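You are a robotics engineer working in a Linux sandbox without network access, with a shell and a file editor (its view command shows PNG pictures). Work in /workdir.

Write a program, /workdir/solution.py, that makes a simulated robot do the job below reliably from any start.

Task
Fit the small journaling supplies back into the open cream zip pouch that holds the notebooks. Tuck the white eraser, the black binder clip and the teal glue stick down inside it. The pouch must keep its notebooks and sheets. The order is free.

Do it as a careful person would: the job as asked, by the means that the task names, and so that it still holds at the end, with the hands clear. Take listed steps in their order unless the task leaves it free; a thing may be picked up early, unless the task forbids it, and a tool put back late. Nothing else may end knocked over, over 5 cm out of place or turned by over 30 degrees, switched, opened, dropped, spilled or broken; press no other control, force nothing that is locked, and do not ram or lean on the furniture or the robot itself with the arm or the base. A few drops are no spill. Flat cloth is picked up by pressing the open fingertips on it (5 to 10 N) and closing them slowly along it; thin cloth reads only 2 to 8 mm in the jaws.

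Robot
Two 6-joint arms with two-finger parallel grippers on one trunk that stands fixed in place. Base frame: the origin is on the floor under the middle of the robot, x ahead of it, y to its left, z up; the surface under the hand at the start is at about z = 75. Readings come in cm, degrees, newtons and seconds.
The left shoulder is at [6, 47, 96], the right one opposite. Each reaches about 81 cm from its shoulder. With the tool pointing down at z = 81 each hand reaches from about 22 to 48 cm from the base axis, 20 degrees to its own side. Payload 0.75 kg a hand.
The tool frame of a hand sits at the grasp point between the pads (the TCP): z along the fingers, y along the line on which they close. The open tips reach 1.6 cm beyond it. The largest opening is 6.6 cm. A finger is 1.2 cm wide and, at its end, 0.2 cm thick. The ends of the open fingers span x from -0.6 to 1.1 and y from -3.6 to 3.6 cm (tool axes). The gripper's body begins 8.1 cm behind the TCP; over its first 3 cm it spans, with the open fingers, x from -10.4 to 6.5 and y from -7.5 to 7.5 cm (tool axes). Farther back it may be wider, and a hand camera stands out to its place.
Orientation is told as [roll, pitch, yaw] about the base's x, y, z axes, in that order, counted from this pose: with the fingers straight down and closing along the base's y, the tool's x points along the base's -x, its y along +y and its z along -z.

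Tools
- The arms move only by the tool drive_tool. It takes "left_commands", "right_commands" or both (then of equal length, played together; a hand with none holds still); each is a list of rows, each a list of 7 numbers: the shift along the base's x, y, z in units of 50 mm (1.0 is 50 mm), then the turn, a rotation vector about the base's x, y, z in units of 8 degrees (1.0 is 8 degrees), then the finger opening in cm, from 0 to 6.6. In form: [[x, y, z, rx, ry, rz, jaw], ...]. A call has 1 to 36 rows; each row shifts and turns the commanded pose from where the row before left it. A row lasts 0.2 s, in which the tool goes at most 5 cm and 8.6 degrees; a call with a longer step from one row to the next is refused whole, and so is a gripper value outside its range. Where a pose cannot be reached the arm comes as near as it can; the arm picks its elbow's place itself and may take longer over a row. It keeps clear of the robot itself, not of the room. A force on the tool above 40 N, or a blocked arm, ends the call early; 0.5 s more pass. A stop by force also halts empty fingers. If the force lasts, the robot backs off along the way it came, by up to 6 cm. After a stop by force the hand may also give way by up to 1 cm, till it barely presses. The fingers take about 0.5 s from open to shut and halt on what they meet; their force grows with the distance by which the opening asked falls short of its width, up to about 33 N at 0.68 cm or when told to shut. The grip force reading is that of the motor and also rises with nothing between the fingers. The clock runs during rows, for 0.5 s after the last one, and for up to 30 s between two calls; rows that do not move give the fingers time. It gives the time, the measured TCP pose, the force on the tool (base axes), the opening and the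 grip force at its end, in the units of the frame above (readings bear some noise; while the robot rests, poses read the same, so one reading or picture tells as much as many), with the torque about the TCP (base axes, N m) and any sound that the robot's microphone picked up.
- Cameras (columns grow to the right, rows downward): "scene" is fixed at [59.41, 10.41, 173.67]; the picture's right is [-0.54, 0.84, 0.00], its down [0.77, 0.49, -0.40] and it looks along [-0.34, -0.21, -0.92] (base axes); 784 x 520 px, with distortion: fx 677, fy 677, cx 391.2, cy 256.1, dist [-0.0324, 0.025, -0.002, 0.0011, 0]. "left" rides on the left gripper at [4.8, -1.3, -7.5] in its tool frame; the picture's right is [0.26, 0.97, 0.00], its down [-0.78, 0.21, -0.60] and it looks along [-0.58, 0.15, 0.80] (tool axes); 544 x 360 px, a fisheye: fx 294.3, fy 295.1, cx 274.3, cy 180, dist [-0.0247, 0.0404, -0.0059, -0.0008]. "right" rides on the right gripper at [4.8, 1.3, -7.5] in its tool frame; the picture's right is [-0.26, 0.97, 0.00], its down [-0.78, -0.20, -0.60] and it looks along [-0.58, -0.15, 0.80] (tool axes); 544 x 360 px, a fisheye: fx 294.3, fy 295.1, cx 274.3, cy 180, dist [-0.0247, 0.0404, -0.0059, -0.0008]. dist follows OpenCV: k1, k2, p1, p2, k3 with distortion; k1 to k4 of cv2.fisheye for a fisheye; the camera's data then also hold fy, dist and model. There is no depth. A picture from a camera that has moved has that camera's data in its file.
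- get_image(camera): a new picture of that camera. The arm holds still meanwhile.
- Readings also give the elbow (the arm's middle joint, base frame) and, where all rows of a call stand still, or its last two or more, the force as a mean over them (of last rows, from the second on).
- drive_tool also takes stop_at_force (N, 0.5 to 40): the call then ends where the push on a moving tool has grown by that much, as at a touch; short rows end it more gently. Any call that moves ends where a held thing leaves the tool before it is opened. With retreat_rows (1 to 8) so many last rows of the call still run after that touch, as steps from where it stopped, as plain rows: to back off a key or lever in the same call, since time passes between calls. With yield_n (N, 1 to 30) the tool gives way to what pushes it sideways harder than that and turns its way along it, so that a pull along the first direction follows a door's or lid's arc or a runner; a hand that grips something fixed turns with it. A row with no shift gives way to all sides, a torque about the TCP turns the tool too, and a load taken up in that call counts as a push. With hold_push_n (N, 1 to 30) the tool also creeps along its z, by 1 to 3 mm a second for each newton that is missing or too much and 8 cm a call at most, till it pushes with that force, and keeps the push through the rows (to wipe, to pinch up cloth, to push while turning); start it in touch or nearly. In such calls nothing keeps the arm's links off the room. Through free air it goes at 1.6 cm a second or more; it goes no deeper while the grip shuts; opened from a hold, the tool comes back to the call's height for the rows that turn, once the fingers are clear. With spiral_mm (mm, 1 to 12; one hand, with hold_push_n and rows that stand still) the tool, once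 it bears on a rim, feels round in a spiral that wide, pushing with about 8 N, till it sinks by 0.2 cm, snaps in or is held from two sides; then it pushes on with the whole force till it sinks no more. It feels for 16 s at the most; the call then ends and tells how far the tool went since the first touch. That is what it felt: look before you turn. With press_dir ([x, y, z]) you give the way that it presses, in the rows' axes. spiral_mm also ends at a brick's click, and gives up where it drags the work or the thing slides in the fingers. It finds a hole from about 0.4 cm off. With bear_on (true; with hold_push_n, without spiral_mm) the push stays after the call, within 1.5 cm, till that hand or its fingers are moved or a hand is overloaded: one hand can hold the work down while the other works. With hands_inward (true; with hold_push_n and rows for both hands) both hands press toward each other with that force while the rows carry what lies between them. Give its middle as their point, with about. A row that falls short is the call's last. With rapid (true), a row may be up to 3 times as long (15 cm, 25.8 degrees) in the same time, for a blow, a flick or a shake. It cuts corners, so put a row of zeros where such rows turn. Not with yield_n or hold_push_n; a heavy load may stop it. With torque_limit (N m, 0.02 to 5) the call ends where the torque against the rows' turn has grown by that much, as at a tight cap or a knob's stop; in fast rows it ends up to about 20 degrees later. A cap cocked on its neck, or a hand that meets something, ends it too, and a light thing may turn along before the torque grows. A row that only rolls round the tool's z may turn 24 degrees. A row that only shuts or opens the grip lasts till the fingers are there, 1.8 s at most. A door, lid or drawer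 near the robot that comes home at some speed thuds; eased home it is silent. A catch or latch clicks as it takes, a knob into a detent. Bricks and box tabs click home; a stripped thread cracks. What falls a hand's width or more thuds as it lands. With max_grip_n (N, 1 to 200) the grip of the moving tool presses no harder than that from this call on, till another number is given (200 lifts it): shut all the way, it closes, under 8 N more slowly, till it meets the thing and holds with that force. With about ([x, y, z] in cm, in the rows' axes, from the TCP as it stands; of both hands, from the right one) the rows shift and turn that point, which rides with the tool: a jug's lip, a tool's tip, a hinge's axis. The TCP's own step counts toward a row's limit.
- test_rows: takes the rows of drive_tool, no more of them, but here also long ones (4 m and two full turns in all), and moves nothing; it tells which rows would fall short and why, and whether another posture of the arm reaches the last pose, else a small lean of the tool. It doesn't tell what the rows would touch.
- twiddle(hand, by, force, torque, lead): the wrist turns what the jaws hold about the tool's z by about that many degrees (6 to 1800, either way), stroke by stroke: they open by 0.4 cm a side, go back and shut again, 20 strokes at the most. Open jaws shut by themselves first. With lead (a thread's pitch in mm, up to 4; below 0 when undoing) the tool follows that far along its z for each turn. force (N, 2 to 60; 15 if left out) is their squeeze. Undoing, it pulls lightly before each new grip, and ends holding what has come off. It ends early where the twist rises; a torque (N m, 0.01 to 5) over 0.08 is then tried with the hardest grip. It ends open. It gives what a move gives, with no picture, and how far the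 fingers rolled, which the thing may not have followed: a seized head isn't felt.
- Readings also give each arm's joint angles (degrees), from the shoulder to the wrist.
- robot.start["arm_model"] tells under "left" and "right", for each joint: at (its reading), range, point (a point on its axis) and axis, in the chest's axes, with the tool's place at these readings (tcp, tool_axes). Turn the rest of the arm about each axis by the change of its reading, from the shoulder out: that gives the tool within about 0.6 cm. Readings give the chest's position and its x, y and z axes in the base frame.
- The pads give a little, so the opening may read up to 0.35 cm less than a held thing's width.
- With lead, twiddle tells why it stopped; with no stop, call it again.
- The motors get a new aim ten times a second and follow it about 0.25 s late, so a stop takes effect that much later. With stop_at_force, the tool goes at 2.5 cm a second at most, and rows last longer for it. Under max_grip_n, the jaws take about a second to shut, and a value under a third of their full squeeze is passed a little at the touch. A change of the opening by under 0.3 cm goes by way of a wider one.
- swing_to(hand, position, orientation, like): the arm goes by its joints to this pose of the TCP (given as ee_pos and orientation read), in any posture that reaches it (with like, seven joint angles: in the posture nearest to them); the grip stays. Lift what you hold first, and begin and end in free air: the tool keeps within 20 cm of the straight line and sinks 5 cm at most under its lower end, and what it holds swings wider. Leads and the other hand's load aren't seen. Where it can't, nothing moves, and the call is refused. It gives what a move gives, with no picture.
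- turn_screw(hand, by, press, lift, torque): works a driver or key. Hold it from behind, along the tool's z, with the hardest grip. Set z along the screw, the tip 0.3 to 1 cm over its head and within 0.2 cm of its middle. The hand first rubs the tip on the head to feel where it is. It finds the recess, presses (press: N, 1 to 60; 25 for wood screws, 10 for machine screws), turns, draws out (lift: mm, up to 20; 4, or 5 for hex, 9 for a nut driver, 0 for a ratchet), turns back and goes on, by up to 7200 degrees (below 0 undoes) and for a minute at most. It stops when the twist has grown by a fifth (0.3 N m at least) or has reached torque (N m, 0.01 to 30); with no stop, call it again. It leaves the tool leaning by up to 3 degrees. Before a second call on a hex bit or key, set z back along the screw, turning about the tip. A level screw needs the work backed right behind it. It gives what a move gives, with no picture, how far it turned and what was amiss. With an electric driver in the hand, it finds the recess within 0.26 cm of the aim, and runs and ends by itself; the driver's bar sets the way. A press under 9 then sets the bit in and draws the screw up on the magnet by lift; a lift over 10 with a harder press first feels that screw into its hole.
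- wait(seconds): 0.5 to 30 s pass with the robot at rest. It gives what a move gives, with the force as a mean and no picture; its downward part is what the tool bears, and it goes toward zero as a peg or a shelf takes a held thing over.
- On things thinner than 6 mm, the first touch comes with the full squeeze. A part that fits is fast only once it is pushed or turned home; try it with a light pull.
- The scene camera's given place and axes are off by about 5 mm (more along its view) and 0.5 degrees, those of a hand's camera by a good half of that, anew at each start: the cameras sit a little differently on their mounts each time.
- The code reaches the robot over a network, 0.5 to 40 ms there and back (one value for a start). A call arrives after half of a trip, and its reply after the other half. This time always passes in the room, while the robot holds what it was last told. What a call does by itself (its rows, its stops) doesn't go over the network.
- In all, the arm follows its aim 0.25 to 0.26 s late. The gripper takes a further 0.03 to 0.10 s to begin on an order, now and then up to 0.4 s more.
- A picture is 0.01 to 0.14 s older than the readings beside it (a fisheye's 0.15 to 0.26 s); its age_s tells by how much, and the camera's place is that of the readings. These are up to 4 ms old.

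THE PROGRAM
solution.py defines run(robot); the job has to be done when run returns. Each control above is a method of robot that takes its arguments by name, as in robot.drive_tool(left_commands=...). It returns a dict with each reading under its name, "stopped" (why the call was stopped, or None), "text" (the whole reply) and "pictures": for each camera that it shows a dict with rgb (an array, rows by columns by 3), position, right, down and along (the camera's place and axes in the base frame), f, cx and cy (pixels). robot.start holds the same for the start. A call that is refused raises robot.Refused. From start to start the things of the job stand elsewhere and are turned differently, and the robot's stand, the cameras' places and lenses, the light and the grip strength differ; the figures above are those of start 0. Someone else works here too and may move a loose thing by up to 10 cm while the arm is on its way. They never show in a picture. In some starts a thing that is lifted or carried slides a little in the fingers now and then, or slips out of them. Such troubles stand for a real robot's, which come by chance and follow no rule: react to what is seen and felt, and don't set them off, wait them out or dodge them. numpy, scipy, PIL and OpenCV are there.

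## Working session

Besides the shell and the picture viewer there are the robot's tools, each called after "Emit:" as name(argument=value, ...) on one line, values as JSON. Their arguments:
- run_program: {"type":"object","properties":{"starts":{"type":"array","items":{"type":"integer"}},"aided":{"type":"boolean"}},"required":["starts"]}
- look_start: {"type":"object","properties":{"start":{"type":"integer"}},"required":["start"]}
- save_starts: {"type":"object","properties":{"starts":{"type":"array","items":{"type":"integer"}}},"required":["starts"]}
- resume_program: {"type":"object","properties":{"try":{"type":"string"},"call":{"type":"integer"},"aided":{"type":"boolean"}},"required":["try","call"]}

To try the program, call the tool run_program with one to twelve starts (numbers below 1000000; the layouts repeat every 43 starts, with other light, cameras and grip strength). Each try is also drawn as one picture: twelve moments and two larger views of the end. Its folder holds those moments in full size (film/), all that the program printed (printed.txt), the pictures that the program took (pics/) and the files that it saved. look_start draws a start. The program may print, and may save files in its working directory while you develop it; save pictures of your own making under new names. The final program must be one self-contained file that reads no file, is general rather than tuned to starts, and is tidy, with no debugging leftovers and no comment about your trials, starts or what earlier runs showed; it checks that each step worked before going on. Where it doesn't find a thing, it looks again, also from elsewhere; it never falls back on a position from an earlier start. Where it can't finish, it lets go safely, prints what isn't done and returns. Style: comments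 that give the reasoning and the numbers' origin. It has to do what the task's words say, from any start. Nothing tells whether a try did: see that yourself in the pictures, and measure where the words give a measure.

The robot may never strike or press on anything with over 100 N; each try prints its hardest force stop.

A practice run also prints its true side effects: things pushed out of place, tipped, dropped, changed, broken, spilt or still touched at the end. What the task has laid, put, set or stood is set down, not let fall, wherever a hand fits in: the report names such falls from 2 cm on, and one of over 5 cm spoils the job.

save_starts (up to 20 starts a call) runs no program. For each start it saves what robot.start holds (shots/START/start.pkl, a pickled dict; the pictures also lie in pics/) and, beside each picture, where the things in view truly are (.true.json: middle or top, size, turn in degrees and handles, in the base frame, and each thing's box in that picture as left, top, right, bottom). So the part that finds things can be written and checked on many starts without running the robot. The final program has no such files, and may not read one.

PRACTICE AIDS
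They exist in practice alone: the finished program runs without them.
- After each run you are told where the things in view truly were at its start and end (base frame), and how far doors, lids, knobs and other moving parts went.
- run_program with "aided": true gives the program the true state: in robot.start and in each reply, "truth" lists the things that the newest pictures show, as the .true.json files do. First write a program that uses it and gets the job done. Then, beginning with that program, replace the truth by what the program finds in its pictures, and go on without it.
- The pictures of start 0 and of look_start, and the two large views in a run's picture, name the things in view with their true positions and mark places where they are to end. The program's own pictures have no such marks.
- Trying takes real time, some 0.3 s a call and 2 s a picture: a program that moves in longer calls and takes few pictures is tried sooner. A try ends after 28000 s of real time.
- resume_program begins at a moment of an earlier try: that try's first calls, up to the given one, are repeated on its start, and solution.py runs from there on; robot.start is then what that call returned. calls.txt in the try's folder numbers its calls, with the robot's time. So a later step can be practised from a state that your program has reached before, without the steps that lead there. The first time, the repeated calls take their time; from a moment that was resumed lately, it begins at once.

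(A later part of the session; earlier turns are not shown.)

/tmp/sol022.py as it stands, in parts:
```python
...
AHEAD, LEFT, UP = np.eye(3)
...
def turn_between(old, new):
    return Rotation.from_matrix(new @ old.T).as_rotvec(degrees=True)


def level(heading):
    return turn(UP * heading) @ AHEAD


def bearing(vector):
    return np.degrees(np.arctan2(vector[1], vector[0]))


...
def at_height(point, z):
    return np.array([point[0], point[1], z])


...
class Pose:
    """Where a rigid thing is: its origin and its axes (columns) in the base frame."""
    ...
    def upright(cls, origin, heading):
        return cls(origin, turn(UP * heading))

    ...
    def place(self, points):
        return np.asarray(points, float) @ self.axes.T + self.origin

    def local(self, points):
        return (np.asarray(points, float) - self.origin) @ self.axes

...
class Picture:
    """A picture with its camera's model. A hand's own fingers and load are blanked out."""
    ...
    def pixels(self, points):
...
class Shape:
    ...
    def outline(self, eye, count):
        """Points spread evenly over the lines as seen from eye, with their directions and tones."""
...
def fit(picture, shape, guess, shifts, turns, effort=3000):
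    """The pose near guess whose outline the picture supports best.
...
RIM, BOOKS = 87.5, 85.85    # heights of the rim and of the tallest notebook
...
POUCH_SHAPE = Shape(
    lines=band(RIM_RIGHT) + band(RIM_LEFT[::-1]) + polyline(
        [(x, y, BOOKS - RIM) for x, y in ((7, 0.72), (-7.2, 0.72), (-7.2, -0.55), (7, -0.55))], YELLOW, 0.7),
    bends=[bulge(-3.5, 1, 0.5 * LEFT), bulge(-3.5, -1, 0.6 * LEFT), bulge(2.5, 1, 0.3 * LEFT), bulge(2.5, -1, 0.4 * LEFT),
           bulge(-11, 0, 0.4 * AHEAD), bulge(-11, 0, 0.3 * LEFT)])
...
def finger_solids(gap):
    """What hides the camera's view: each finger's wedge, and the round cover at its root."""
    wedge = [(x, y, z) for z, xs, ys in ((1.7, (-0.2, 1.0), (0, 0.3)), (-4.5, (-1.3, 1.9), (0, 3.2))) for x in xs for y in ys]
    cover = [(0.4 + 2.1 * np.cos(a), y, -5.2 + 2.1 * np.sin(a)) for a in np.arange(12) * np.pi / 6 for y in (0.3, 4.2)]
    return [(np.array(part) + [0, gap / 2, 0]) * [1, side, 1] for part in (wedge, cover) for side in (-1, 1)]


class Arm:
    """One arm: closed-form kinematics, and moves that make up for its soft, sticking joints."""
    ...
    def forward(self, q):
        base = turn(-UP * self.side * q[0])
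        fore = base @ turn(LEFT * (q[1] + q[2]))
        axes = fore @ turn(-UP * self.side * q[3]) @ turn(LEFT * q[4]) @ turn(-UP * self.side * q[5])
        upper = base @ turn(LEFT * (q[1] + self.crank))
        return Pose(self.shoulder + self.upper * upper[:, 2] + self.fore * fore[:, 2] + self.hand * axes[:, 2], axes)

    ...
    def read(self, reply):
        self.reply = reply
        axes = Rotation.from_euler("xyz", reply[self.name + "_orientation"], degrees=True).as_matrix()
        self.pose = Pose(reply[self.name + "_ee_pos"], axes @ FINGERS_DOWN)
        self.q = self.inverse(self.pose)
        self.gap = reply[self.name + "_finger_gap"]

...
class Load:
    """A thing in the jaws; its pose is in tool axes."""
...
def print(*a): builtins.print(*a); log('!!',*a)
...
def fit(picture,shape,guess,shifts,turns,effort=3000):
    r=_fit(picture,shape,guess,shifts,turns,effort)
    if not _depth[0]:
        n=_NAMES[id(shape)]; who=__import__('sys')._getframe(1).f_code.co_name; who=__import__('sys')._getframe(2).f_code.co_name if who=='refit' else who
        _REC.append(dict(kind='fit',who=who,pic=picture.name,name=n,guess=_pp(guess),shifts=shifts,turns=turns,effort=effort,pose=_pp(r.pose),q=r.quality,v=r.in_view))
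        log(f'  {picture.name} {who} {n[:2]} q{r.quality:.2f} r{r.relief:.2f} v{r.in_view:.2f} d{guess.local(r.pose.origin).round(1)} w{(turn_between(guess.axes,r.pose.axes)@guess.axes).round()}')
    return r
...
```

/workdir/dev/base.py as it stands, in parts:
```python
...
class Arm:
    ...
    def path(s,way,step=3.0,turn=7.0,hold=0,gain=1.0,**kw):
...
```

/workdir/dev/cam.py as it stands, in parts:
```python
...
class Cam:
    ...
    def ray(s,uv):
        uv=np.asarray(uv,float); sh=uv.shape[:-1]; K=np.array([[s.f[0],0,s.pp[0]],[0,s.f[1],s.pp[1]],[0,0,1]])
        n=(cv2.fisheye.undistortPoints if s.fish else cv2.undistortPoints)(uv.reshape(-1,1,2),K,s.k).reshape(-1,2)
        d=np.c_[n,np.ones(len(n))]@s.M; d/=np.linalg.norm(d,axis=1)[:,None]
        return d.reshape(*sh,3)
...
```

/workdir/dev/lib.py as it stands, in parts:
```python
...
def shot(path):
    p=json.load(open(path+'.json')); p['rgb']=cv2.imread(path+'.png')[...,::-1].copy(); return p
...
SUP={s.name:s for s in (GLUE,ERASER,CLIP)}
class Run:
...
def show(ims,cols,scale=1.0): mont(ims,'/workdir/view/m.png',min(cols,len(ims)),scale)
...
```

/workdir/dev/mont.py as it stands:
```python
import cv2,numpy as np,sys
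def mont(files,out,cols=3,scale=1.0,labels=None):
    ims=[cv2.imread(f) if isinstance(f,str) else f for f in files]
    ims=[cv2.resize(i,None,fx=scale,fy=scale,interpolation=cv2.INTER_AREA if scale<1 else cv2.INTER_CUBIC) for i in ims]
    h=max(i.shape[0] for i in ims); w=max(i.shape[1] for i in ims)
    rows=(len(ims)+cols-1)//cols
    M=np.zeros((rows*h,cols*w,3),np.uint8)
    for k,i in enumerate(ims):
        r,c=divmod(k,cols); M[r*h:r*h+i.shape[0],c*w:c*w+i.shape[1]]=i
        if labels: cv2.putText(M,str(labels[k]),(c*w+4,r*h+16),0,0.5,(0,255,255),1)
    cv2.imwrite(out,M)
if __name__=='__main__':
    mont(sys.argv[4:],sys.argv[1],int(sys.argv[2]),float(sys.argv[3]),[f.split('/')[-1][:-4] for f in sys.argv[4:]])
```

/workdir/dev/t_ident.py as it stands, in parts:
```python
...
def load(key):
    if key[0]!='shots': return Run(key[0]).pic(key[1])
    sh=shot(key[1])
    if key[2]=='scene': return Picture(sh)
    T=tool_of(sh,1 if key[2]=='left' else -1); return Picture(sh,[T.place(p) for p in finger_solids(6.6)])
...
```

```bash
cd /workdir && cp /tmp/sol022.py solution.py && python -c "import matplotlib; print(matplotlib.__version__)"; cat > /tmp/a.py <<'E'
import pickle,numpy as np
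np.set_printoptions(suppress=True,linewidth=220,precision=2)
R=pickle.load(open('/workdir/runs/023_start15/rec.pkl','rb'))
from itertools import groupby
for tag,g in groupby(R,key=lambda r:r['tag']):
    g=list(g); j=tag[1]
    if j<0: continue
    j%=10
    print(tag[0][0],tag[1],tag[2],'off',np.array([r['qc'][j]-r['q'][j] for r in g]), 'others moved',(g[-1]['q']-g[0]['q']).round(2) if len(g)>1 else '')
print([ (r['j'][[0,1,3,4,5,6]]-r['q']).round(2) for r in R[::100]])
E
python /tmp/a.py
```

```text
29 1 1 off [ 0.13 -0.21 -0.43 -0.68 -0.97 -1.2  -1.42 -1.69 -1.91 -2.11 -2.37 -2.5  -2.48 -2.62 -2.37 -2.41 -2.3  -2.49 -2.33 -2.48] others moved [-0.18 -2.15 -0.4   0.67 -0.25 -0.57]
29 1 -1 off [-2.25 -1.96 -1.64 -1.37 -1.14 -0.9  -0.67 -0.43 -0.17  0.11  0.22  0.29  0.29  0.2   0.17  0.28  0.36  0.26  0.21  0.28] others moved [ 0.    2.22  0.15 -0.45 -0.04  0.38]
29 1 1 off [ 0.01 -0.23 -0.51 -0.74 -0.98 -1.19 -1.46 -1.65 -1.87 -2.14 -2.36 -2.54 -2.62 -2.65 -2.65 -2.47 -2.56 -2.3  -2.52 -2.47] others moved [ 0.   -2.27 -0.22  0.19  0.14 -0.19]
29 2 1 off [0.51 0.31 0.52 0.29 0.66 0.88 0.83 0.56 0.42 0.42 0.72 0.38 0.26 0.09] others moved [-0.05  0.34 -2.18  0.06 -0.01 -0.04]
29 2 -1 off [0.2  0.44 0.62 0.81 0.52 0.78 0.96 0.95 0.7  0.64 0.72 0.95 0.81 0.98] others moved [ 0.02  0.24  1.82 -0.52  0.42  0.55]
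29 2 1 off [0.71 0.55 0.66 0.42 0.56 0.78 0.54 0.26 0.34 0.55 0.39 0.42 0.33 0.72] others moved [-0.02 -0.01 -2.61 -0.01  0.14 -0.06]
29 0 1 off [-0.22 -0.15 -0.23 -0.14 -0.09 -0.1  -0.12 -0.12 -0.27 -0.33] others moved [ 1.01  0.05 -0.18 -0.59  0.18  0.7 ]
29 0 -1 off [-0.45 -0.52 -0.49 -0.57 -0.54 -0.47 -0.47 -0.49 -0.4  -0.41] others moved [-0.94 -0.01  0.06  0.7   0.31 -0.71]
29 0 1 off [-0.3  -0.2  -0.14 -0.14 -0.21 -0.23 -0.18 -0.19 -0.26 -0.33] others moved [ 0.94  0.03  0.15 -0.71 -0.31  0.55]
29 4 1 off [-0.46 -0.31 -0.15 -0.7  -0.56 -0.41 -0.25 -0.49] others moved [ 0.    0.01  0.01  0.72  1.09 -0.63]
29 4 -1 off [-0.58 -0.91 -0.97 -1.   -1.2  -0.81 -0.89 -0.73] others moved [-0.05  0.01 -0.11  0.05 -0.89 -0.19]
29 4 1 off [-0.59 -0.47 -0.31 -0.27 -0.09 -0.25 -0.47 -0.43] others moved [ 0.02  0.04 -0.   -0.66  0.89  0.62]
29 11 1 off [-2.51] others moved 
29 11 -1 off [0.45] others moved 
29 11 1 off [-2.48] others moved 
29 11 -1 off [0.11] others moved 
29 12 1 off [0.16] others moved 
29 12 -1 off [0.58] others moved 
29 12 1 off [0.16] others moved 
29 12 -1 off [0.99] others moved 
24 1 1 off [-0.1  -0.38 -0.7  -0.86 -1.06 -1.37 -1.59 -1.82 -2.02 -2.03 -2.31 -2.07 -2.22 -2.15 -2.33 -2.31 -2.28 -2.37 -2.16 -2.39] others moved [-0.05 -2.46 -0.66 -0.18  0.22  0.26]
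24 1 -1 off [-1.83 -1.62 -1.37 -1.04 -0.8  -0.53 -0.33 -0.08  0.2   0.11  0.3   0.22  0.14  0.23  0.24  0.27  0.42  0.29  0.48  0.57] others moved [ 0.    2.35  0.55  0.52 -0.42 -0.53]
24 1 1 off [ 0.31  0.04 -0.24 -0.46 -0.64 -0.95 -1.13 -1.48 -1.69 -1.96 -2.16 -2.26 -2.3  -2.34 -2.54 -2.13 -2.33 -2.35 -2.28 -2.29] others moved [-0.02 -2.14 -0.69 -0.54  0.53  0.79]
24 2 1 off [ 0.4   0.57  0.54  0.46  0.61  0.44  0.38  0.12 -0.02  0.76  0.53  0.45  0.29  0.27] others moved [ 0.03  0.38 -2.47 -0.36  0.08  0.43]
24 2 -1 off [0.66 0.83 0.52 0.75 0.98 1.07 0.8  0.52 0.66 0.7  0.41 0.34 0.58 0.82] others moved [-0.06  0.06  2.44  0.34  0.07 -0.46]
24 2 1 off [0.66 0.35 0.23 0.8  0.61 0.57 0.6  0.58 0.5  0.37 0.66 0.71 0.74 0.69] others moved [ 0.02  0.13 -2.63 -0.54  0.06  0.55]
24 0 1 off [-0.26 -0.34 -0.34 -0.33 -0.33 -0.4  -0.38 -0.28 -0.26 -0.35] others moved [ 0.99  0.14  0.21  0.07 -0.2   0.34]
24 0 -1 off [-0.45 -0.55 -0.56 -0.52 -0.5  -0.45 -0.4  -0.47 -0.48 -0.42] others moved [-0.93 -0.   -0.03  0.12  0.17 -0.21]
24 0 1 off [-0.32 -0.22 -0.21 -0.26 -0.31 -0.37 -0.25 -0.17 -0.23 -0.23] others moved [ 0.81  0.02 -0.03  0.    0.02  0.08]
24 4 1 off [-0.35 -0.25 -0.12  0.06  0.21  0.21 -0.41 -0.38] others moved [-0.06 -0.05  0.13 -0.37  1.08  0.21]
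24 4 -1 off [-0.53 -0.72 -0.92 -0.78 -0.95 -1.   -0.57 -0.72] others moved [-0.01 -0.01 -0.06  0.11 -0.86 -0.03]
24 4 1 off [-0.59 -0.36 -0.39 -0.23 -0.03 -0.66 -0.58 -0.41] others moved [-0.04  0.03 -0.12  0.05  0.87 -0.09]
24 11 1 off [-2.18] others moved 
24 11 -1 off [0.4] others moved 
24 11 1 off [-2.15] others moved 
24 11 -1 off [0.46] others moved 
24 12 1 off [0.47] others moved 
24 12 -1 off [0.77] others moved 
24 12 1 off [0.49] others moved 
24 12 -1 off [0.94] others moved 
10 1 1 off [-0.16 -0.49 -0.78 -0.92 -1.08 -1.36 -1.56 -1.88 -2.15 -2.4  -2.63 -2.77 -2.64 -2.78 -2.75 -2.85 -2.96 -2.96 -2.95 -2.97] others moved [-0.14 -1.94 -0.6   0.01  0.3   0.26]
10 1 -1 off [-2.58 -2.36 -2.08 -1.74 -1.5  -1.15 -0.97 -0.77 -0.54 -0.23 -0.13  0.12 -0.31 -0.09 -0.26 -0.27 -0.46 -0.4  -0.24 -0.16] others moved [-0.    2.33  0.4   0.14  0.03 -0.09]
10 1 1 off [-0.53 -0.77 -0.96 -1.33 -1.29 -1.76 -1.94 -2.3  -2.43 -2.71 -2.74 -3.11 -3.05 -2.86 -2.87 -3.05 -2.82 -3.03 -3.11 -2.95] others moved [-0.06 -2.32 -0.04 -0.22 -0.08  0.08]
10 2 1 off [ 0.57  0.72  0.95  0.68  1.11  0.28  0.29  0.24 -0.02 -0.21  0.52  0.4  -0.02 -0.01] others moved [-0.02  0.22 -2.02 -0.26 -0.37  0.23]
10 2 -1 off [0.48 0.28 0.15 0.44 0.68 0.61 0.67 0.92 0.57 0.79 0.35 0.08 0.07 0.12] others moved [ 0.06  0.14  2.97  0.27 -0.39 -0.57]
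10 2 1 off [0.57 0.88 0.95 1.32 0.48 0.69 0.23 0.37 0.27 1.32 1.16 1.06 0.65 1.18] others moved [ 0.02 -0.11 -3.21 -0.52  0.24  0.62]
10 0 1 off [-0.23 -0.21 -0.25 -0.31 -0.25 -0.23 -0.17 -0.11 -0.2  -0.2 ] others moved [ 0.87  0.07  0.92  0.48 -0.39 -0.44]
10 0 -1 off [-0.3  -0.38 -0.48 -0.5  -0.56 -0.62 -0.56 -0.6  -0.54 -0.45] others moved [-0.74  0.13  0.11 -0.08  0.09  0.02]
10 0 1 off [-0.38 -0.27 -0.29 -0.34 -0.32 -0.2  -0.14 -0.25 -0.19 -0.24] others moved [ 0.76  0.03  0.05  0.25 -0.12 -0.21]
10 4 1 off [-0.25 -0.39 -0.07 -0.15  0.04 -0.02 -0.1  -0.12] others moved [-0.07  0.06  0.2   0.02  0.92 -0.09]
10 4 -1 off [-0.72 -0.9  -0.35 -0.52 -0.69 -0.79 -0.85 -1.07] others moved [-0.01 -0.05 -0.22 -0.07 -0.7   0.11]
10 4 1 off [-0.95 -0.78 -0.51 -0.29 -0.04  0.12 -0.42 -0.4 ] others moved [-0.03  0.15  0.51  0.44  0.5  -0.43]
10 11 1 off [-3.26] others moved 
10 11 -1 off [-0.02] others moved 
10 11 1 off [-2.48] others moved 
10 11 -1 off [0.13] others moved 
10 12 1 off [0.06] others moved 
10 12 -1 off [0.77] others moved 
10 12 1 off [0.1] others moved 
10 12 -1 off [1.24] others moved 
[array([ 0.03,  0.05, -0.06,  0.05,  0.11, -0.17]), array([-0.06,  0.09, -0.1 , -0.01,  0.12, -0.05]), array([-0.01, -0.04,  0.05,  0.03, -0.03, -0.14]), array([ 0.02, -0.05,  0.11,  0.05, -0.07, -0.14]), array([-0.04,  0.06, -0.07,  0.02,  0.1 , -0.03]), array([ 0.02,  0.02,  0.01,  0.12,  0.  , -0.08])]Traceback (most recent call last):
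  File "<string>", line 1, in <module>
    import matplotlib; print(matplotlib.__version__)
    ^^^^^^^^^^^^^^^^^
ModuleNotFoundError: No module named 'matplotlib'
```

```bash
cd /workdir && cat > /tmp/a.py <<'E'
exec(open('/workdir/dev/lib.py').read())
np.set_printoptions(suppress=True,linewidth=220,precision=2)
R=pickle.load(open('/workdir/runs/023_start15/rec.pkl','rb'))
class Rb: pass
rb=Rb(); rb.start=pickle.load(open(sorted(glob.glob('/workdir/shots/15/start.pkl'))[0],'rb'))
A={n:Arm(rb,n) for n in ('left','right')}
def jac(a,q):
    p=a.forward(q); J=[]
    for j in range(6):
        d=np.zeros(6); d[j]=0.01; r=a.forward(q+d); J.append([*(r.origin-p.origin)/100/np.radians(.01),*turn_between(p.axes,r.axes)/.01])
    return np.array(J)
from itertools import groupby
for tag,g in groupby(R,key=lambda r:r['tag']):
    g=list(g); j=tag[1]
    if j<0 or j>9 or tag[0][0]==24 or j==0: continue
    a=A[g[0]['arm']]
    print(tag[0][0],tag[1],tag[2],'off',np.array([r['qc'][j]-r['q'][j] for r in g]))
    print('       tau',np.array([(jac(a,r['q'])@[*r['F'],*r['T']])[j] for r in g]))
    if j==1: print('    elbow',np.array([r['q'][2]-g[0]['q'][2] for r in g])); print('  elb tau',np.array([(jac(a,r['q'])@[*r['F'],*r['T']])[2] for r in g]))
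E
python /tmp/a.py
```

```text
29 1 1 off [ 0.13 -0.21 -0.43 -0.68 -0.97 -1.2  -1.42 -1.69 -1.91 -2.11 -2.37 -2.5  -2.48 -2.62 -2.37 -2.41 -2.3  -2.49 -2.33 -2.48]
       tau [ 0.68 -1.08  0.92  1.27  0.97  0.76  1.69  2.1   2.84  1.57  2.7   3.18  3.48  4.93  2.4   4.13  1.83  3.86  1.27  4.38]
    elbow [ 0.   -0.16 -0.09 -0.31 -0.35 -0.38 -0.31 -0.38 -0.38 -0.4  -0.49 -0.46 -0.48 -0.46 -0.4  -0.49 -0.34 -0.39 -0.53 -0.4 ]
  elb tau [ 4.37 -0.39  2.64  3.93  1.22 -1.55  1.58  0.01  1.41 -2.   -1.48 -0.44 -1.22  1.79 -2.15  0.59 -3.    0.35 -3.97  0.8 ]
29 1 -1 off [-2.25 -1.96 -1.64 -1.37 -1.14 -0.9  -0.67 -0.43 -0.17  0.11  0.22  0.29  0.29  0.2   0.17  0.28  0.36  0.26  0.21  0.28]
       tau [ 1.79  3.32  0.36  1.1   1.36  0.59  0.6  -1.29 -2.15 -0.54 -1.76 -2.72 -2.33  0.49 -1.83 -2.37 -2.78 -0.45 -1.63 -2.41]
    elbow [ 0.    0.06  0.06  0.11  0.01 -0.01 -0.01  0.01  0.02  0.32  0.15  0.21  0.22  0.26  0.19  0.05  0.08  0.18  0.27  0.15]
  elb tau [-2.57  2.4  -2.14 -0.76  0.84  0.35  2.19 -0.51 -2.32  2.06  0.55 -0.67 -0.7   3.94  1.19 -0.62 -1.73  3.06  1.64 -0.37]
29 1 1 off [ 0.01 -0.23 -0.51 -0.74 -0.98 -1.19 -1.46 -1.65 -1.87 -2.14 -2.36 -2.54 -2.62 -2.65 -2.65 -2.47 -2.56 -2.3  -2.52 -2.47]
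       tau [-0.25  0.85 -0.07  0.16  1.45  0.84  0.86  2.49  4.13  2.03  2.88  4.31  4.14  3.11  4.85  3.3   2.95  2.72  3.6   2.3 ]
    elbow [ 0.   -0.01 -0.1  -0.05 -0.11 -0.09 -0.12 -0.04 -0.1  -0.2  -0.23 -0.16 -0.34 -0.27 -0.19 -0.23 -0.34 -0.14 -0.33 -0.22]
  elb tau [ 2.5   2.36  0.49  1.32  2.39 -0.54 -1.99  1.08  3.56 -2.   -0.91  0.65  0.33 -0.4   1.62 -1.17 -1.37 -1.62  0.18 -2.  ]
29 2 1 off [0.51 0.31 0.52 0.29 0.66 0.88 0.83 0.56 0.42 0.42 0.72 0.38 0.26 0.09]
       tau [ 1.51  2.27  4.53  2.95  4.06  4.03  1.59 -2.57  2.64  3.85 -1.57  2.42  4.21  3.46]
29 2 -1 off [0.2  0.44 0.62 0.81 0.52 0.78 0.96 0.95 0.7  0.64 0.72 0.95 0.81 0.98]
       tau [ 1.73 -1.05  0.67 -1.94 -2.88  1.35 -2.4  -2.66 -2.27 -2.76  1.1  -0.1  -2.78 -2.47]
29 2 1 off [0.71 0.55 0.66 0.42 0.56 0.78 0.54 0.26 0.34 0.55 0.39 0.42 0.33 0.72]
       tau [ 0.71  4.12  1.5   2.82  3.51  3.78 -0.44  3.14  3.98  4.24  0.63  4.31  3.19  4.38]
29 4 1 off [-0.46 -0.31 -0.15 -0.7  -0.56 -0.41 -0.25 -0.49]
       tau [ 0.86 -0.65 -0.51  0.95  0.83 -0.71 -0.51 -0.27]
29 4 -1 off [-0.58 -0.91 -0.97 -1.   -1.2  -0.81 -0.89 -0.73]
       tau [-0.03  1.68  0.66  0.62  2.23 -0.86 -1.09 -0.32]
29 4 1 off [-0.59 -0.47 -0.31 -0.27 -0.09 -0.25 -0.47 -0.43]
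       tau [-0.84  0.39 -0.57 -1.67 -1.33  0.54  1.11  0.97]
10 1 1 off [-0.16 -0.49 -0.78 -0.92 -1.08 -1.36 -1.56 -1.88 -2.15 -2.4  -2.63 -2.77 -2.64 -2.78 -2.75 -2.85 -2.96 -2.96 -2.95 -2.97]
       tau [ 2.25 -2.37  1.85  2.62  2.12 -0.89  4.06  3.27  0.6  -0.29  4.68 -0.36 -0.59  4.53  0.28  4.18  4.82  4.33  2.66  2.69]
    elbow [ 0.    0.06  0.03 -0.05 -1.01 -0.03 -0.07 -0.39 -0.5  -0.81 -0.78 -0.56 -0.3  -0.17 -0.38 -0.25 -0.26 -0.4  -0.57 -0.6 ]
  elb tau [ 5.59 -3.04  3.91  4.49  4.63 -3.33  4.19  3.47 -1.64 -3.33  3.35 -5.01 -5.3   1.6  -4.36  1.72  2.3   1.7  -0.87 -0.51]
10 1 -1 off [-2.58 -2.36 -2.08 -1.74 -1.5  -1.15 -0.97 -0.77 -0.54 -0.23 -0.13  0.12 -0.31 -0.09 -0.26 -0.27 -0.46 -0.4  -0.24 -0.16]
       tau [ 0.63  1.36 -0.68  0.12 -0.7   3.32  2.43 -2.18  0.51 -1.25 -2.51 -3.25 -0.52 -3.06  1.6   0.44  2.06 -3.03 -3.18  1.54]
    elbow [ 0.   -0.1  -0.02  0.75  0.79  0.2   0.07  0.17  0.11  0.24  0.16  0.69  0.01  0.51  0.04 -0.17 -0.21 -0.01  0.06  0.4 ]
  elb tau [-3.   -0.98 -4.14 -2.77 -4.04  4.62  4.12 -3.01  2.36 -0.28 -2.29 -2.78  0.98 -3.12  5.12  3.73  5.41 -2.89 -2.91  5.16]
10 1 1 off [-0.53 -0.77 -0.96 -1.33 -1.29 -1.76 -1.94 -2.3  -2.43 -2.71 -2.74 -3.11 -3.05 -2.86 -2.87 -3.05 -2.82 -3.03 -3.11 -2.95]
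       tau [-2.3   2.77 -0.13  2.46  2.89  2.18  3.91  0.62  1.35  0.46  4.49  2.88 -0.08 -0.16 -0.03  4.53 -0.37  1.65  0.88  4.8 ]
    elbow [ 0.    0.25  0.28  0.03 -0.14 -0.33 -0.27 -0.17 -0.01 -0.58 -0.07 -0.69 -0.75 -0.4  -0.38 -0.44 -0.34 -0.41 -0.55 -0.04]
  elb tau [-2.43  4.5   0.14  3.74  4.43  1.91  3.79 -1.9  -1.49 -3.29  2.98 -0.17 -4.97 -4.59 -4.88  2.84 -4.63 -2.5  -3.24  1.88]
10 2 1 off [ 0.57  0.72  0.95  0.68  1.11  0.28  0.29  0.24 -0.02 -0.21  0.52  0.4  -0.02 -0.01]
       tau [ 2.9   5.32 -2.34  1.31  5.07 -2.77  4.66  4.41  1.12  4.86  4.95  2.13 -0.08  4.79]
10 2 -1 off [0.48 0.28 0.15 0.44 0.68 0.61 0.67 0.92 0.57 0.79 0.35 0.08 0.07 0.12]
       tau [ 3.21 -3.95  1.88 -2.4   0.26 -2.62  4.43  0.75 -2.49 -3.3  -3.21 -3.23  1.49 -3.15]
10 2 1 off [0.57 0.88 0.95 1.32 0.48 0.69 0.23 0.37 0.27 1.32 1.16 1.06 0.65 1.18]
       tau [ 4.73  2.1   2.17 -1.3   3.89 -2.72  3.74  4.08  4.9   5.11  5.33 -0.27  4.44 -2.84]
10 4 1 off [-0.25 -0.39 -0.07 -0.15  0.04 -0.02 -0.1  -0.12]
       tau [-1.83  2.39  2.48 -0.77 -0.85  1.14 -0.83  2.46]
10 4 -1 off [-0.72 -0.9  -0.35 -0.52 -0.69 -0.79 -0.85 -1.07]
       tau [ 4.    3.75 -3.28 -3.03  3.91  4.05  1.48  0.56]
10 4 1 off [-0.95 -0.78 -0.51 -0.29 -0.04  0.12 -0.42 -0.4 ]
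       tau [ 0.45  0.69 -3.02 -2.77 -1.68 -1.53  3.68 -2.85]
```

```bash
cd /workdir && cat > /tmp/a.py <<'E'
exec(open('/workdir/dev/lib.py').read())
np.set_printoptions(suppress=True,linewidth=220,precision=2)
R=pickle.load(open('/workdir/runs/023_start15/rec.pkl','rb'))
class Rb: pass
rb=Rb(); rb.start=pickle.load(open(sorted(glob.glob('/workdir/shots/15/start.pkl'))[0],'rb'))
A={n:Arm(rb,n) for n in ('left','right')}
a=A['left']; print(a.crank,a.upper,a.fore,a.hand)
from itertools import groupby
for tag,g in groupby(R,key=lambda r:r['tag']):
    g=list(g); j=tag[1]
    if j not in (1,2): continue
    a=A[g[0]['arm']]
    E=np.array([r['pos']-a.forward(r['qc']).origin for r in g]); out=level(bearing(g[0]['pos']-a.shoulder))
    print(tag[0][0],tag[1],tag[2],'zlag',E[:,2]); print('       rad ',E@out)
E
python /tmp/a.py
```

```text
11.223513255089525 30.582517881953407 30.002934856443623 19.97149218260869
29 1 1 zlag [-0.36 -0.51 -0.8  -1.01 -1.21 -1.45 -1.74 -1.99 -2.24 -2.34 -2.63 -2.84 -2.76 -2.95 -2.68 -2.72 -2.61 -2.81 -2.53 -2.75]
       rad  [-0.35 -0.21 -0.19 -0.19 -0.12 -0.07 -0.06 -0.03 -0.01  0.04  0.07  0.07  0.1   0.13  0.16  0.16  0.17  0.19  0.21  0.24]
29 1 -1 zlag [-2.47 -2.2  -1.84 -1.58 -1.3  -1.08 -0.84 -0.49 -0.22 -0.19  0.02  0.1   0.16 -0.08 -0.05  0.17  0.28  0.04 -0.05  0.1 ]
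       rad  [ 0.2   0.14  0.09  0.06  0.04 -0.02 -0.09 -0.1  -0.07 -0.19 -0.18 -0.19 -0.17 -0.26 -0.24 -0.21 -0.16 -0.23 -0.22 -0.21]
29 1 1 zlag [-0.2  -0.46 -0.75 -1.   -1.23 -1.45 -1.7  -1.96 -2.23 -2.41 -2.61 -2.88 -2.81 -2.93 -2.94 -2.7  -2.75 -2.62 -2.74 -2.72]
       rad  [-0.21 -0.19 -0.18 -0.15 -0.16 -0.07 -0.04 -0.03 -0.03  0.06  0.08  0.06  0.14  0.12  0.16  0.18  0.22  0.17  0.22  0.2 ]
29 2 1 zlag [-0.04 -0.22 -0.24 -0.38 -0.26 -0.2  -0.17 -0.27 -0.44 -0.45 -0.32 -0.47 -0.64 -0.72]
       rad  [-0.22 -0.29 -0.25 -0.3  -0.25 -0.21 -0.21 -0.12 -0.17 -0.18 -0.16 -0.2  -0.26 -0.3 ]
29 2 -1 zlag [-0.52 -0.39 -0.25 -0.1  -0.29 -0.26 -0.13 -0.16 -0.31 -0.4  -0.32 -0.19 -0.28 -0.33]
       rad  [-0.19 -0.14 -0.1  -0.03 -0.09 -0.1  -0.03 -0.04 -0.08 -0.1  -0.11 -0.06 -0.07 -0.06]
29 2 1 zlag [-0.49 -0.64 -0.55 -0.62 -0.57 -0.5  -0.55 -0.72 -0.76 -0.62 -0.66 -0.62 -0.75 -0.5 ]
       rad  [-0.15 -0.23 -0.2  -0.25 -0.23 -0.2  -0.14 -0.21 -0.22 -0.21 -0.22 -0.19 -0.24 -0.16]
24 1 1 zlag [-0.36 -0.63 -0.78 -0.98 -1.27 -1.57 -1.83 -1.99 -2.25 -2.35 -2.52 -2.33 -2.46 -2.42 -2.65 -2.63 -2.55 -2.62 -2.34 -2.49]
       rad  [-0.14 -0.1  -0.01  0.01  0.07  0.1   0.14  0.25  0.28  0.27  0.29  0.26  0.29  0.27  0.31  0.3   0.33  0.39  0.37  0.4 ]
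24 1 -1 zlag [-2.01 -1.72 -1.4  -1.13 -0.86 -0.58 -0.28 -0.08  0.2   0.1   0.26  0.25  0.11  0.25  0.12  0.16  0.34  0.21  0.42  0.41]
       rad  [ 0.3   0.22  0.26  0.2   0.15  0.09  0.05 -0.05 -0.1  -0.08 -0.12 -0.07 -0.06 -0.09 -0.12 -0.16 -0.13 -0.09 -0.14 -0.13]
24 1 1 zlag [ 0.09 -0.27 -0.53 -0.79 -0.97 -1.15 -1.43 -1.71 -1.99 -2.19 -2.46 -2.54 -2.75 -2.52 -2.73 -2.37 -2.61 -2.68 -2.4  -2.48]
       rad  [-0.11 -0.1  -0.14 -0.08 -0.07  0.01  0.04  0.1   0.13  0.21  0.23  0.24  0.24  0.29  0.31  0.26  0.31  0.33  0.38  0.39]
24 2 1 zlag [ 0.11 -0.14 -0.25 -0.36 -0.3  -0.4  -0.54 -0.47 -0.57 -0.14 -0.26 -0.38 -0.53 -0.5 ]
       rad  [-0.16 -0.13 -0.11 -0.11 -0.13 -0.12 -0.14 -0.16 -0.19 -0.11 -0.12 -0.11 -0.14 -0.16]
24 2 -1 zlag [-0.31 -0.16 -0.29 -0.19 -0.07 -0.06 -0.24 -0.4  -0.23 -0.19 -0.31 -0.33 -0.34 -0.21]
       rad  [-0.11 -0.06 -0.03  0.01  0.05  0.03 -0.01 -0.    0.05  0.01 -0.06 -0.05 -0.12 -0.08]
24 2 1 zlag [-0.35 -0.5  -0.65 -0.39 -0.54 -0.64 -0.51 -0.53 -0.56 -0.69 -0.58 -0.49 -0.48 -0.59]
       rad  [-0.12 -0.15 -0.2  -0.09 -0.15 -0.17 -0.16 -0.16 -0.13 -0.17 -0.11 -0.1  -0.09 -0.11]
10 1 1 zlag [-0.42 -0.76 -1.07 -1.2  -0.84 -1.74 -1.91 -2.12 -2.33 -2.39 -2.75 -2.98 -3.   -3.24 -3.03 -3.22 -3.35 -3.32 -3.16 -3.19]
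       rad  [-0.14 -0.11 -0.09 -0.03  0.01  0.07  0.12  0.15  0.2   0.28  0.27  0.32  0.32  0.34  0.35  0.39  0.39  0.4   0.4   0.42]
10 1 -1 zlag [-2.8  -2.48 -2.17 -2.29 -2.01 -1.34 -1.03 -0.83 -0.63 -0.37 -0.17 -0.16 -0.3  -0.29 -0.25 -0.14 -0.31 -0.33 -0.19 -0.34]
       rad  [ 0.38  0.32  0.29  0.26  0.19  0.09  0.05 -0.01 -0.03 -0.07 -0.1  -0.1  -0.07 -0.13 -0.1  -0.1  -0.08 -0.1  -0.07 -0.16]
10 1 1 zlag [-0.46 -0.88 -1.11 -1.44 -1.31 -1.72 -2.   -2.38 -2.63 -2.62 -2.99 -3.   -2.89 -2.88 -2.92 -3.05 -2.89 -3.09 -3.1  -3.18]
       rad  [-0.07 -0.06 -0.01  0.01  0.    0.1   0.12  0.2   0.24  0.25  0.28  0.36  0.39  0.38  0.36  0.4   0.36  0.4   0.45  0.45]
10 2 1 zlag [-0.34 -0.31 -0.35 -0.54 -0.34 -0.68 -0.95 -1.06 -1.12 -1.23 -0.74 -0.84 -0.94 -0.99]
       rad  [-0.15 -0.14 -0.1  -0.09 -0.1  -0.12 -0.1  -0.1  -0.12 -0.14 -0.06 -0.07 -0.11 -0.1 ]
10 2 -1 zlag [-0.83 -0.98 -0.9  -0.77 -0.65 -0.74 -0.67 -0.51 -0.75 -0.62 -1.04 -1.01 -1.17 -1.12]
       rad  [-0.06 -0.05 -0.04  0.01 -0.01 -0.   -0.09 -0.05 -0.06 -0.03 -0.03 -0.03 -0.04 -0.02]
10 2 1 zlag [-0.92 -0.45 -0.73 -0.49 -0.82 -0.96 -1.11 -1.02 -0.84 -0.31 -0.37 -0.57 -0.71 -0.52]
       rad  [-0.07 -0.05 -0.07 -0.05 -0.12 -0.05 -0.09 -0.09 -0.1  -0.04 -0.09 -0.09 -0.12 -0.04]
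```

```bash
cd /workdir && python - <<'E'
exec(open('/workdir/dev/lib.py').read())
run=Run('022_start19'); T=run.pics['173_right']['truth']
for k in ('yellow notebook','eraser','canvas zip pouch','grey notebook','white memo book','black sticker album','kraft card'):
    print(T.get(k))
print(list(T))
E
ls runs | grep -E '^0(1[6-9]|2)' | tr '\n' ' '
```

```text
{'name': 'yellow notebook', 'centre': [62.8, 4.3, 80.8], 'size': [11.4, 15.6, 1.0], 'yaw': 83.0, 'tilt': 91, 'foot_top_z': [75.1, 86.5]}
{'name': 'eraser', 'centre': [61.4, 1.9, 91.0], 'size': [6.2, 2.2, 1.2], 'yaw': -38.0, 'tilt': 91, 'foot_top_z': [87.9, 94.2]}
{'name': 'canvas zip pouch', 'centre': [62.0, 4.5, 80.6], 'corners': [[71.0, 6.5, 75.1], [51.1, 6.2, 87.1], [53.4, 2.3, 75.1], [70.2, 0.1, 75.1]], 'top_z': 87.7}
{'name': 'grey notebook', 'centre': [62.1, 2.9, 80.2], 'size': [10.3, 14.4, 1.5], 'yaw': 84.0, 'tilt': 91, 'foot_top_z': [75.1, 85.4]}
{'name': 'white memo book', 'centre': [62.9, 5.8, 80.3], 'size': [10.4, 14.6, 1.1], 'yaw': -98.0, 'tilt': 89, 'foot_top_z': [75.1, 85.5]}
None
None
['glue stick', 'canvas zip pouch', 'eraser', 'binder clip', 'zip pull', 'pouch zip slider', 'key ring', 'sticker sheet', 'grey notebook', 'grey notebook cover', 'yellow notebook', 'yellow notebook cover', 'lobster clasp', 'white memo book', 'white memo book cover']
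016_start14 016_start28 016_start3 016_start31 016_start35 017_start14 017_start28 017_start31 017_start42 017_start57 018_start35 018_start9 019_start0 019_start3 020_start0 020_start26 020_start5 020_start9 021_start1 021_start10 021_start11 021_start13 021_start4 021_start5 021_start6 021_start8 022_start1 022_start15 022_start17 022_start18 022_start19 022_start4 022_start5 022_start8 023_start15 
```

```bash
cd /workdir && cat > dev/t_hover.py <<'E'
exec(open('/workdir/dev/lib.py').read())
np.set_printoptions(suppress=True,linewidth=220,precision=1)
import os
def cases(pats):
    for pat in pats:
        for d in sorted(glob.glob(f'/workdir/runs/{pat}*')):
            run=Run(os.path.basename(d)); F=run.fits
            for i,f in enumerate(F[:-1]):
                g=F[i+1]
                if f['who']=='sight_pouch' and g['who']=='check_load' and f['q']>0.3 and 'yellow notebook' in run.pics[g['pic']]['truth'] and g['name'] in run.pics[g['pic']]['truth']:
                    r=run.pics[g['pic']]
                    if np.linalg.norm((r['tool'][0]-f['pose'][0])[:2])<9: yield run,f,g
def masked(run,k):
    r=run.pics[k]; T=Pose(*r['tool']); L=Load(SUP[r['load'][0]],Pose(*r['load'][1]))
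    return Picture(shot(r['path']),map(T.place,finger_solids(r['gap'])+[L.corners])),T,L
def true_rel(run,k,name):
    T=run.pics[k]['truth']; y=T['yellow notebook']; hd=Pose(*run.pics[k]['pouch']).heading
    h=y['yaw']-90; h=hd+(h-hd+90)%180-90
    return Pose.upright(at_height(y['centre'],0),h).local(T[name]['centre'])+[0.6,0.08,0]
if __name__=='__main__':
  rows=[]; ims=[]
  for run,f,g in cases(sys.argv[1:]):
    P,T,L=masked(run,g['pic']); P0=masked(run,f['pic'])[0]
    old=Pose(*f['pose']); c=Pose(*g['pose']).origin if g['q']>0.75*L.supply.quality else (T@L.pose).origin
    tr=true_rel(run,g['pic'],g['name'])
    sight=np.linalg.svd([old.origin-P0.camera.origin])[2]
    seen=fit(P,POUCH_SHAPE,old,sight*[[0.9],[0.3],[0.3]],np.diag([.7,.7,1]),4000)
    out=[]
    for p in (old,seen.pose):
        e=p.local(c)+RIM*UP-tr; ray=(T.place(L.foot)-P.camera.origin)@p.axes
        out+=[*e,*(e-ray*e[2]/ray[2])[:2]]
    rows.append(out); print(run.name[1:],g['pic'],g['name'][:2],np.array(out[:3]),np.array(out[3:5]),'->',np.array(out[5:8]),np.array(out[8:]),f'q{seen.quality:.2f} v{seen.in_view:.2f} lq{g["q"]:.2f}')
  R=np.array(rows); np.set_printoptions(precision=2); print(R.mean(0),'\n',R.std(0),'\n',np.abs(R).max(0))
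E
OMP_NUM_THREADS=1 python dev/t_hover.py 020 021 022
```

```text
20_start0 023_right gl [0.1 0.2 0.9] [0.1 0.3] -> [-0.1  0.2  0.4] [-0.1  0.2] q0.57 v0.29 lq0.60
20_start0 157_right er [-0.3  0.1  0.8] [-0.4  0.3] -> [-0.3 -0.1  1. ] [-0.4  0.2] q0.19 v0.14 lq0.51
20_start0 211_right bi [ 0.5  1.7 -0.9] [0.6 1.4] -> [ 0.6  1.4 -1.1] [0.7 1. ] q0.44 v0.33 lq0.53
20_start26 024_left gl [-0.3 -0.2  0.4] [-0.2 -0.3] -> [-0.2 -0.3  0.1] [-0.2 -0.3] q0.61 v0.42 lq0.54
20_start26 187_left er [-0.5  2.1  2.5] [-0.9  1.2] -> [-0.5  2.6  3. ] [-0.9  1.5] q0.11 v0.14 lq0.40
20_start26 267_left bi [ 0.3  0.5 -1.3] [0.4 0.9] -> [ 0.3 -0.1 -1.3] [0.4 0.3] q0.29 v0.20 lq0.41
20_start5 063_right gl [ 0.6 -0.5 -1.3] [ 0.5 -0.7] -> [ 0.8 -0.3 -0.5] [ 0.8 -0.4] q0.53 v0.35 lq0.57
20_start9 021_left gl [-0.6 -0.2 -0.5] [-0.6 -0.2] -> [-0.1 -0.3  0.1] [-0.1 -0.3] q0.61 v0.32 lq0.52
20_start9 082_left er [-3.3 -0.2 -0.3] [-3.3 -0. ] -> [-3.4  0.2  0.1] [-3.4  0.2] q0.19 v0.20 lq0.52
20_start9 216_right bi [-0.4  0.2 -0.8] [-0.3 -0.2] -> [-0.2 -0.3  0. ] [-0.2 -0.3] q0.46 v0.25 lq0.42
21_start1 024_right gl [ 0.  -0.6 -0.5] [-0.  -0.7] -> [ 0.2  0.1 -1.1] [ 0.2 -0.1] q0.31 v0.31 lq0.64
21_start1 246_right bi [ 0.  -1.3 -0.7] [-0.  -1.5] -> [ 0.3 -0.8 -0.1] [ 0.3 -0.8] q0.47 v0.37 lq0.49
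21_start10 041_left gl [-0.1 -0.2  0.3] [-0.1 -0.3] -> [-0.1 -0.   0.5] [-0.1 -0.1] q0.70 v0.34 lq0.56
21_start10 111_right er [ 0.4 -0.9  0.3] [ 0.3 -0.8] -> [ 0.4 -0.4  0.2] [ 0.4 -0.3] q0.27 v0.16 lq0.48
21_start10 219_right bi [ 0.5  0.4 -0.6] [0.5 0.2] -> [ 0.8  0.2 -0.4] [0.8 0.1] q0.42 v0.28 lq0.46
21_start11 027_left gl [-0.2  0.2  0.3] [-0.2  0.1] -> [0.1 0.1 0.4] [0.1 0.1] q0.63 v0.36 lq0.57
21_start11 137_right er [-1.  -0.1 -0.4] [-1.  -0.2] -> [-0.7  0.8 -0.8] [-0.8  0.5] q0.25 v0.19 lq0.56
21_start11 279_right bi [ 0.1  0.3 -1. ] [0.1 0. ] -> [ 0.2  0.3 -0.5] [0.2 0.1] q0.48 v0.28 lq0.45
21_start13 025_left gl [-0.3  0.1 -0.3] [-0.4  0.2] -> [-0.1 -0.   0.2] [-0.1 -0.1] q0.62 v0.34 lq0.57
21_start13 128_right er [-0.4 -0.2  0.5] [-0.4 -0.1] -> [-0.4 -0.5  0.7] [-0.4 -0.2] q0.43 v0.21 lq0.47
21_start13 206_right bi [ 0.1 -0.1  0.7] [0. 0.] -> [-0.  -0.4  1.1] [-0.1 -0.2] q0.50 v0.31 lq0.37
21_start4 024_left gl [ 0.2  0.1 -0.2] [0.2 0.1] -> [ 0.2 -0.1  0. ] [ 0.2 -0.1] q0.66 v0.41 lq0.59
21_start5 026_right gl [ 0.9 -0.4 -0.9] [ 0.9 -0.5] -> [ 1.1 -0.4 -0.5] [ 1.1 -0.4] q0.51 v0.34 lq0.65
21_start5 096_right er [ 0.9 -1.3  0.4] [ 0.9 -1.2] -> [ 0.7 -0.5 -0.5] [ 0.7 -0.7] q0.35 v0.17 lq0.46
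21_start5 187_right bi [ 1.4 -0.8  2.1] [ 1.2 -0.1] -> [ 1.2 -1.   2.2] [ 0.9 -0.3] q0.19 v0.36 lq0.48
21_start6 023_left gl [ 0.1  0.  -0.3] [0.1 0.1] -> [ 0.3 -0.1  0.1] [ 0.3 -0.1] q0.66 v0.34 lq0.56
21_start6 117_right er [-0.6 -0.6  0.1] [-0.6 -0.5] -> [-0.2 -0.2  0.2] [-0.2 -0.2] q0.37 v0.19 lq0.46
21_start6 176_right bi [ 0.2  0.4 -1.2] [0.4 0.1] -> [ 0.7  0.5 -0.6] [0.8 0.3] q0.44 v0.26 lq0.43
21_start8 024_left gl [ 0.4 -0.6  1.4] [ 0.4 -0.9] -> [0.3 0.1 1.7] [ 0.3 -0.3] q0.32 v0.36 lq0.56
22_start1 024_right gl [-0.1 -0.6 -0.3] [-0.1 -0.7] -> [ 0.3 -0.4  0.3] [ 0.3 -0.3] q0.63 v0.34 lq0.63
22_start1 130_right er [-0.6 -1.4 -0. ] [-0.6 -1.4] -> [-0.5 -0.6 -0.3] [-0.5 -0.7] q0.18 v0.17 lq0.54
22_start1 214_right bi [ 0.5 -0.1 -1. ] [ 0.4 -0.3] -> [ 0.8  0.1 -0.4] [ 0.8 -0. ] q0.42 v0.38 lq0.42
22_start15 027_left gl [0.2 0.5 0. ] [0.2 0.5] -> [0.3 0.1 0.3] [0.3 0.1] q0.62 v0.37 lq0.63
22_start15 097_right er [ 0.6 -1.4  1.1] [ 0.6 -1.1] -> [ 0.1 -1.1  0.9] [ 0.1 -0.9] q0.39 v0.22 lq0.32
22_start17 032_left gl [-0.2  0.2 -0.5] [-0.2  0.3] -> [0.2 0.  0.1] [0.2 0. ] q0.65 v0.39 lq0.52
22_start17 123_right er [-0.6 -0.3  0.1] [-0.6 -0.3] -> [-0.3  0.1 -0. ] [-0.3  0.1] q0.28 v0.17 lq0.48
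22_start17 294_right bi [ 0.2  0.7 -1.2] [0.3 0.3] -> [ 0.3  0.1 -0.4] [ 0.3 -0.1] q0.49 v0.35 lq0.50
22_start17 317_right bi [ 0.3  0.4 -1.1] [0.4 0.1] -> [ 0.3 -0.1 -0.6] [ 0.3 -0.3] q0.54 v0.39 lq0.44
22_start18 025_left gl [-1.7  0.3 -0.8] [-1.7  0.4] -> [-1.5 -0.1 -1.3] [-1.6  0.1] q0.23 v0.42 lq0.58
22_start19 024_left gl [-0.4  0.9 -0.3] [-0.4  1. ] -> [ 0.3  0.  -0.1] [0.3 0. ] q0.63 v0.42 lq0.60
22_start19 173_right er [ 1.   1.2 -0.6] [1. 1.] -> [ 1.   0.8 -0.5] [1.  0.6] q0.22 v0.23 lq0.43
22_start19 415_left bi [ 0.6 -0.2 -1.4] [0.7 0.3] -> [ 0.8 -0.3 -1. ] [0.8 0. ] q0.50 v0.40 lq0.50
22_start4 023_left gl [0.1 0.4 0. ] [0.1 0.4] -> [ 0.4 -0.  -0. ] [ 0.4 -0. ] q0.67 v0.40 lq0.57
22_start4 255_left bi [-0.5  1.2  0. ] [-0.5  1.2] -> [-0.3 -0.4 -0.8] [-0.3 -0. ] q0.40 v0.36 lq0.47
22_start5 025_right gl [ 1.  -0.5 -1.1] [ 1.  -0.6] -> [ 1.  -0.5 -0.3] [ 1.  -0.5] q0.50 v0.34 lq0.64
22_start5 103_right er [ 0.8 -1.  -0.4] [ 0.8 -1.2] -> [ 0.9 -0.2 -0.7] [ 0.9 -0.5] q0.27 v0.17 lq0.48
22_start5 196_right bi [ 1.1  0.2 -0.9] [ 1.2 -0.1] -> [ 1.2  0.1 -0.7] [ 1.2 -0.1] q0.51 v0.33 lq0.50
22_start8 025_left gl [ 0.4 -0.9  1.2] [ 0.4 -1.2] -> [ 0.4 -0.   1.8] [ 0.4 -0.4] q0.30 v0.37 lq0.55
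22_start8 142_right er [-0.6 -0.5  0.6] [-0.6 -0.2] -> [-0.3 -0.4  0.6] [-0.3 -0.2] q0.24 v0.20 lq0.39
22_start8 229_right bi [ 0.3  0.2 -0.5] [0.4 0.1] -> [0.6 0.1 0. ] [0.6 0.1] q0.54 v0.31 lq0.57
[ 0.02 -0.05 -0.15  0.01 -0.1   0.16 -0.04  0.03  0.15 -0.07] 
 [0.75 0.73 0.86 0.76 0.67 0.73 0.56 0.86 0.75 0.41] 
 [3.32 2.12 2.53 3.33 1.51 3.38 2.57 3.03 3.37 1.49]
```

```bash
cd /workdir && cat > /tmp/v.py <<'E'
exec(open('/workdir/dev/t_hover.py').read().split("if __name__")[0])
want=[('022_start18','025'),('022_start8','025'),('020_start26','187'),('020_start9','082'),('021_start5','187'),('022_start1','130')]
ims=[]
def dr(P,ps):
    im=np.uint8(P.rgb[...,::-1]).copy(); c,_=cv2.findContours(np.uint8(P.free==0),cv2.RETR_LIST,1); cv2.drawContours(im,c,-1,(0,120,0),1)
    for p,col in ps:
        for u in P.pixels(p.place(POUCH_SHAPE.outline(p.local(P.camera.origin),160)[0])): cv2.circle(im,tuple(np.int32(u*16)),12,col,-1,cv2.LINE_AA,4)
    return im[:300,70:470]
for n,k in want:
  for run,f,g in cases([n]):
    if run.name!=n or g['pic'][:3]!=k: continue
    P,T,L=masked(run,g['pic']); P0=masked(run,f['pic'])[0]; old=Pose(*f['pose'])
    sight=np.linalg.svd([old.origin-P0.camera.origin])[2]
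    seen=fit(P,POUCH_SHAPE,old,sight*[[0.9],[0.3],[0.3]],np.diag([.7,.7,1]),4000)
    ims+=[dr(P0,[(old,(255,100,0))]),dr(P,[(old,(255,100,0)),(seen.pose,(0,255,0))])]; cv2.putText(ims[-1],n+' '+k,(3,15),0,.5,(0,255,255))
show(ims,4)
E
python /tmp/v.py
```

```text
(no output)
```

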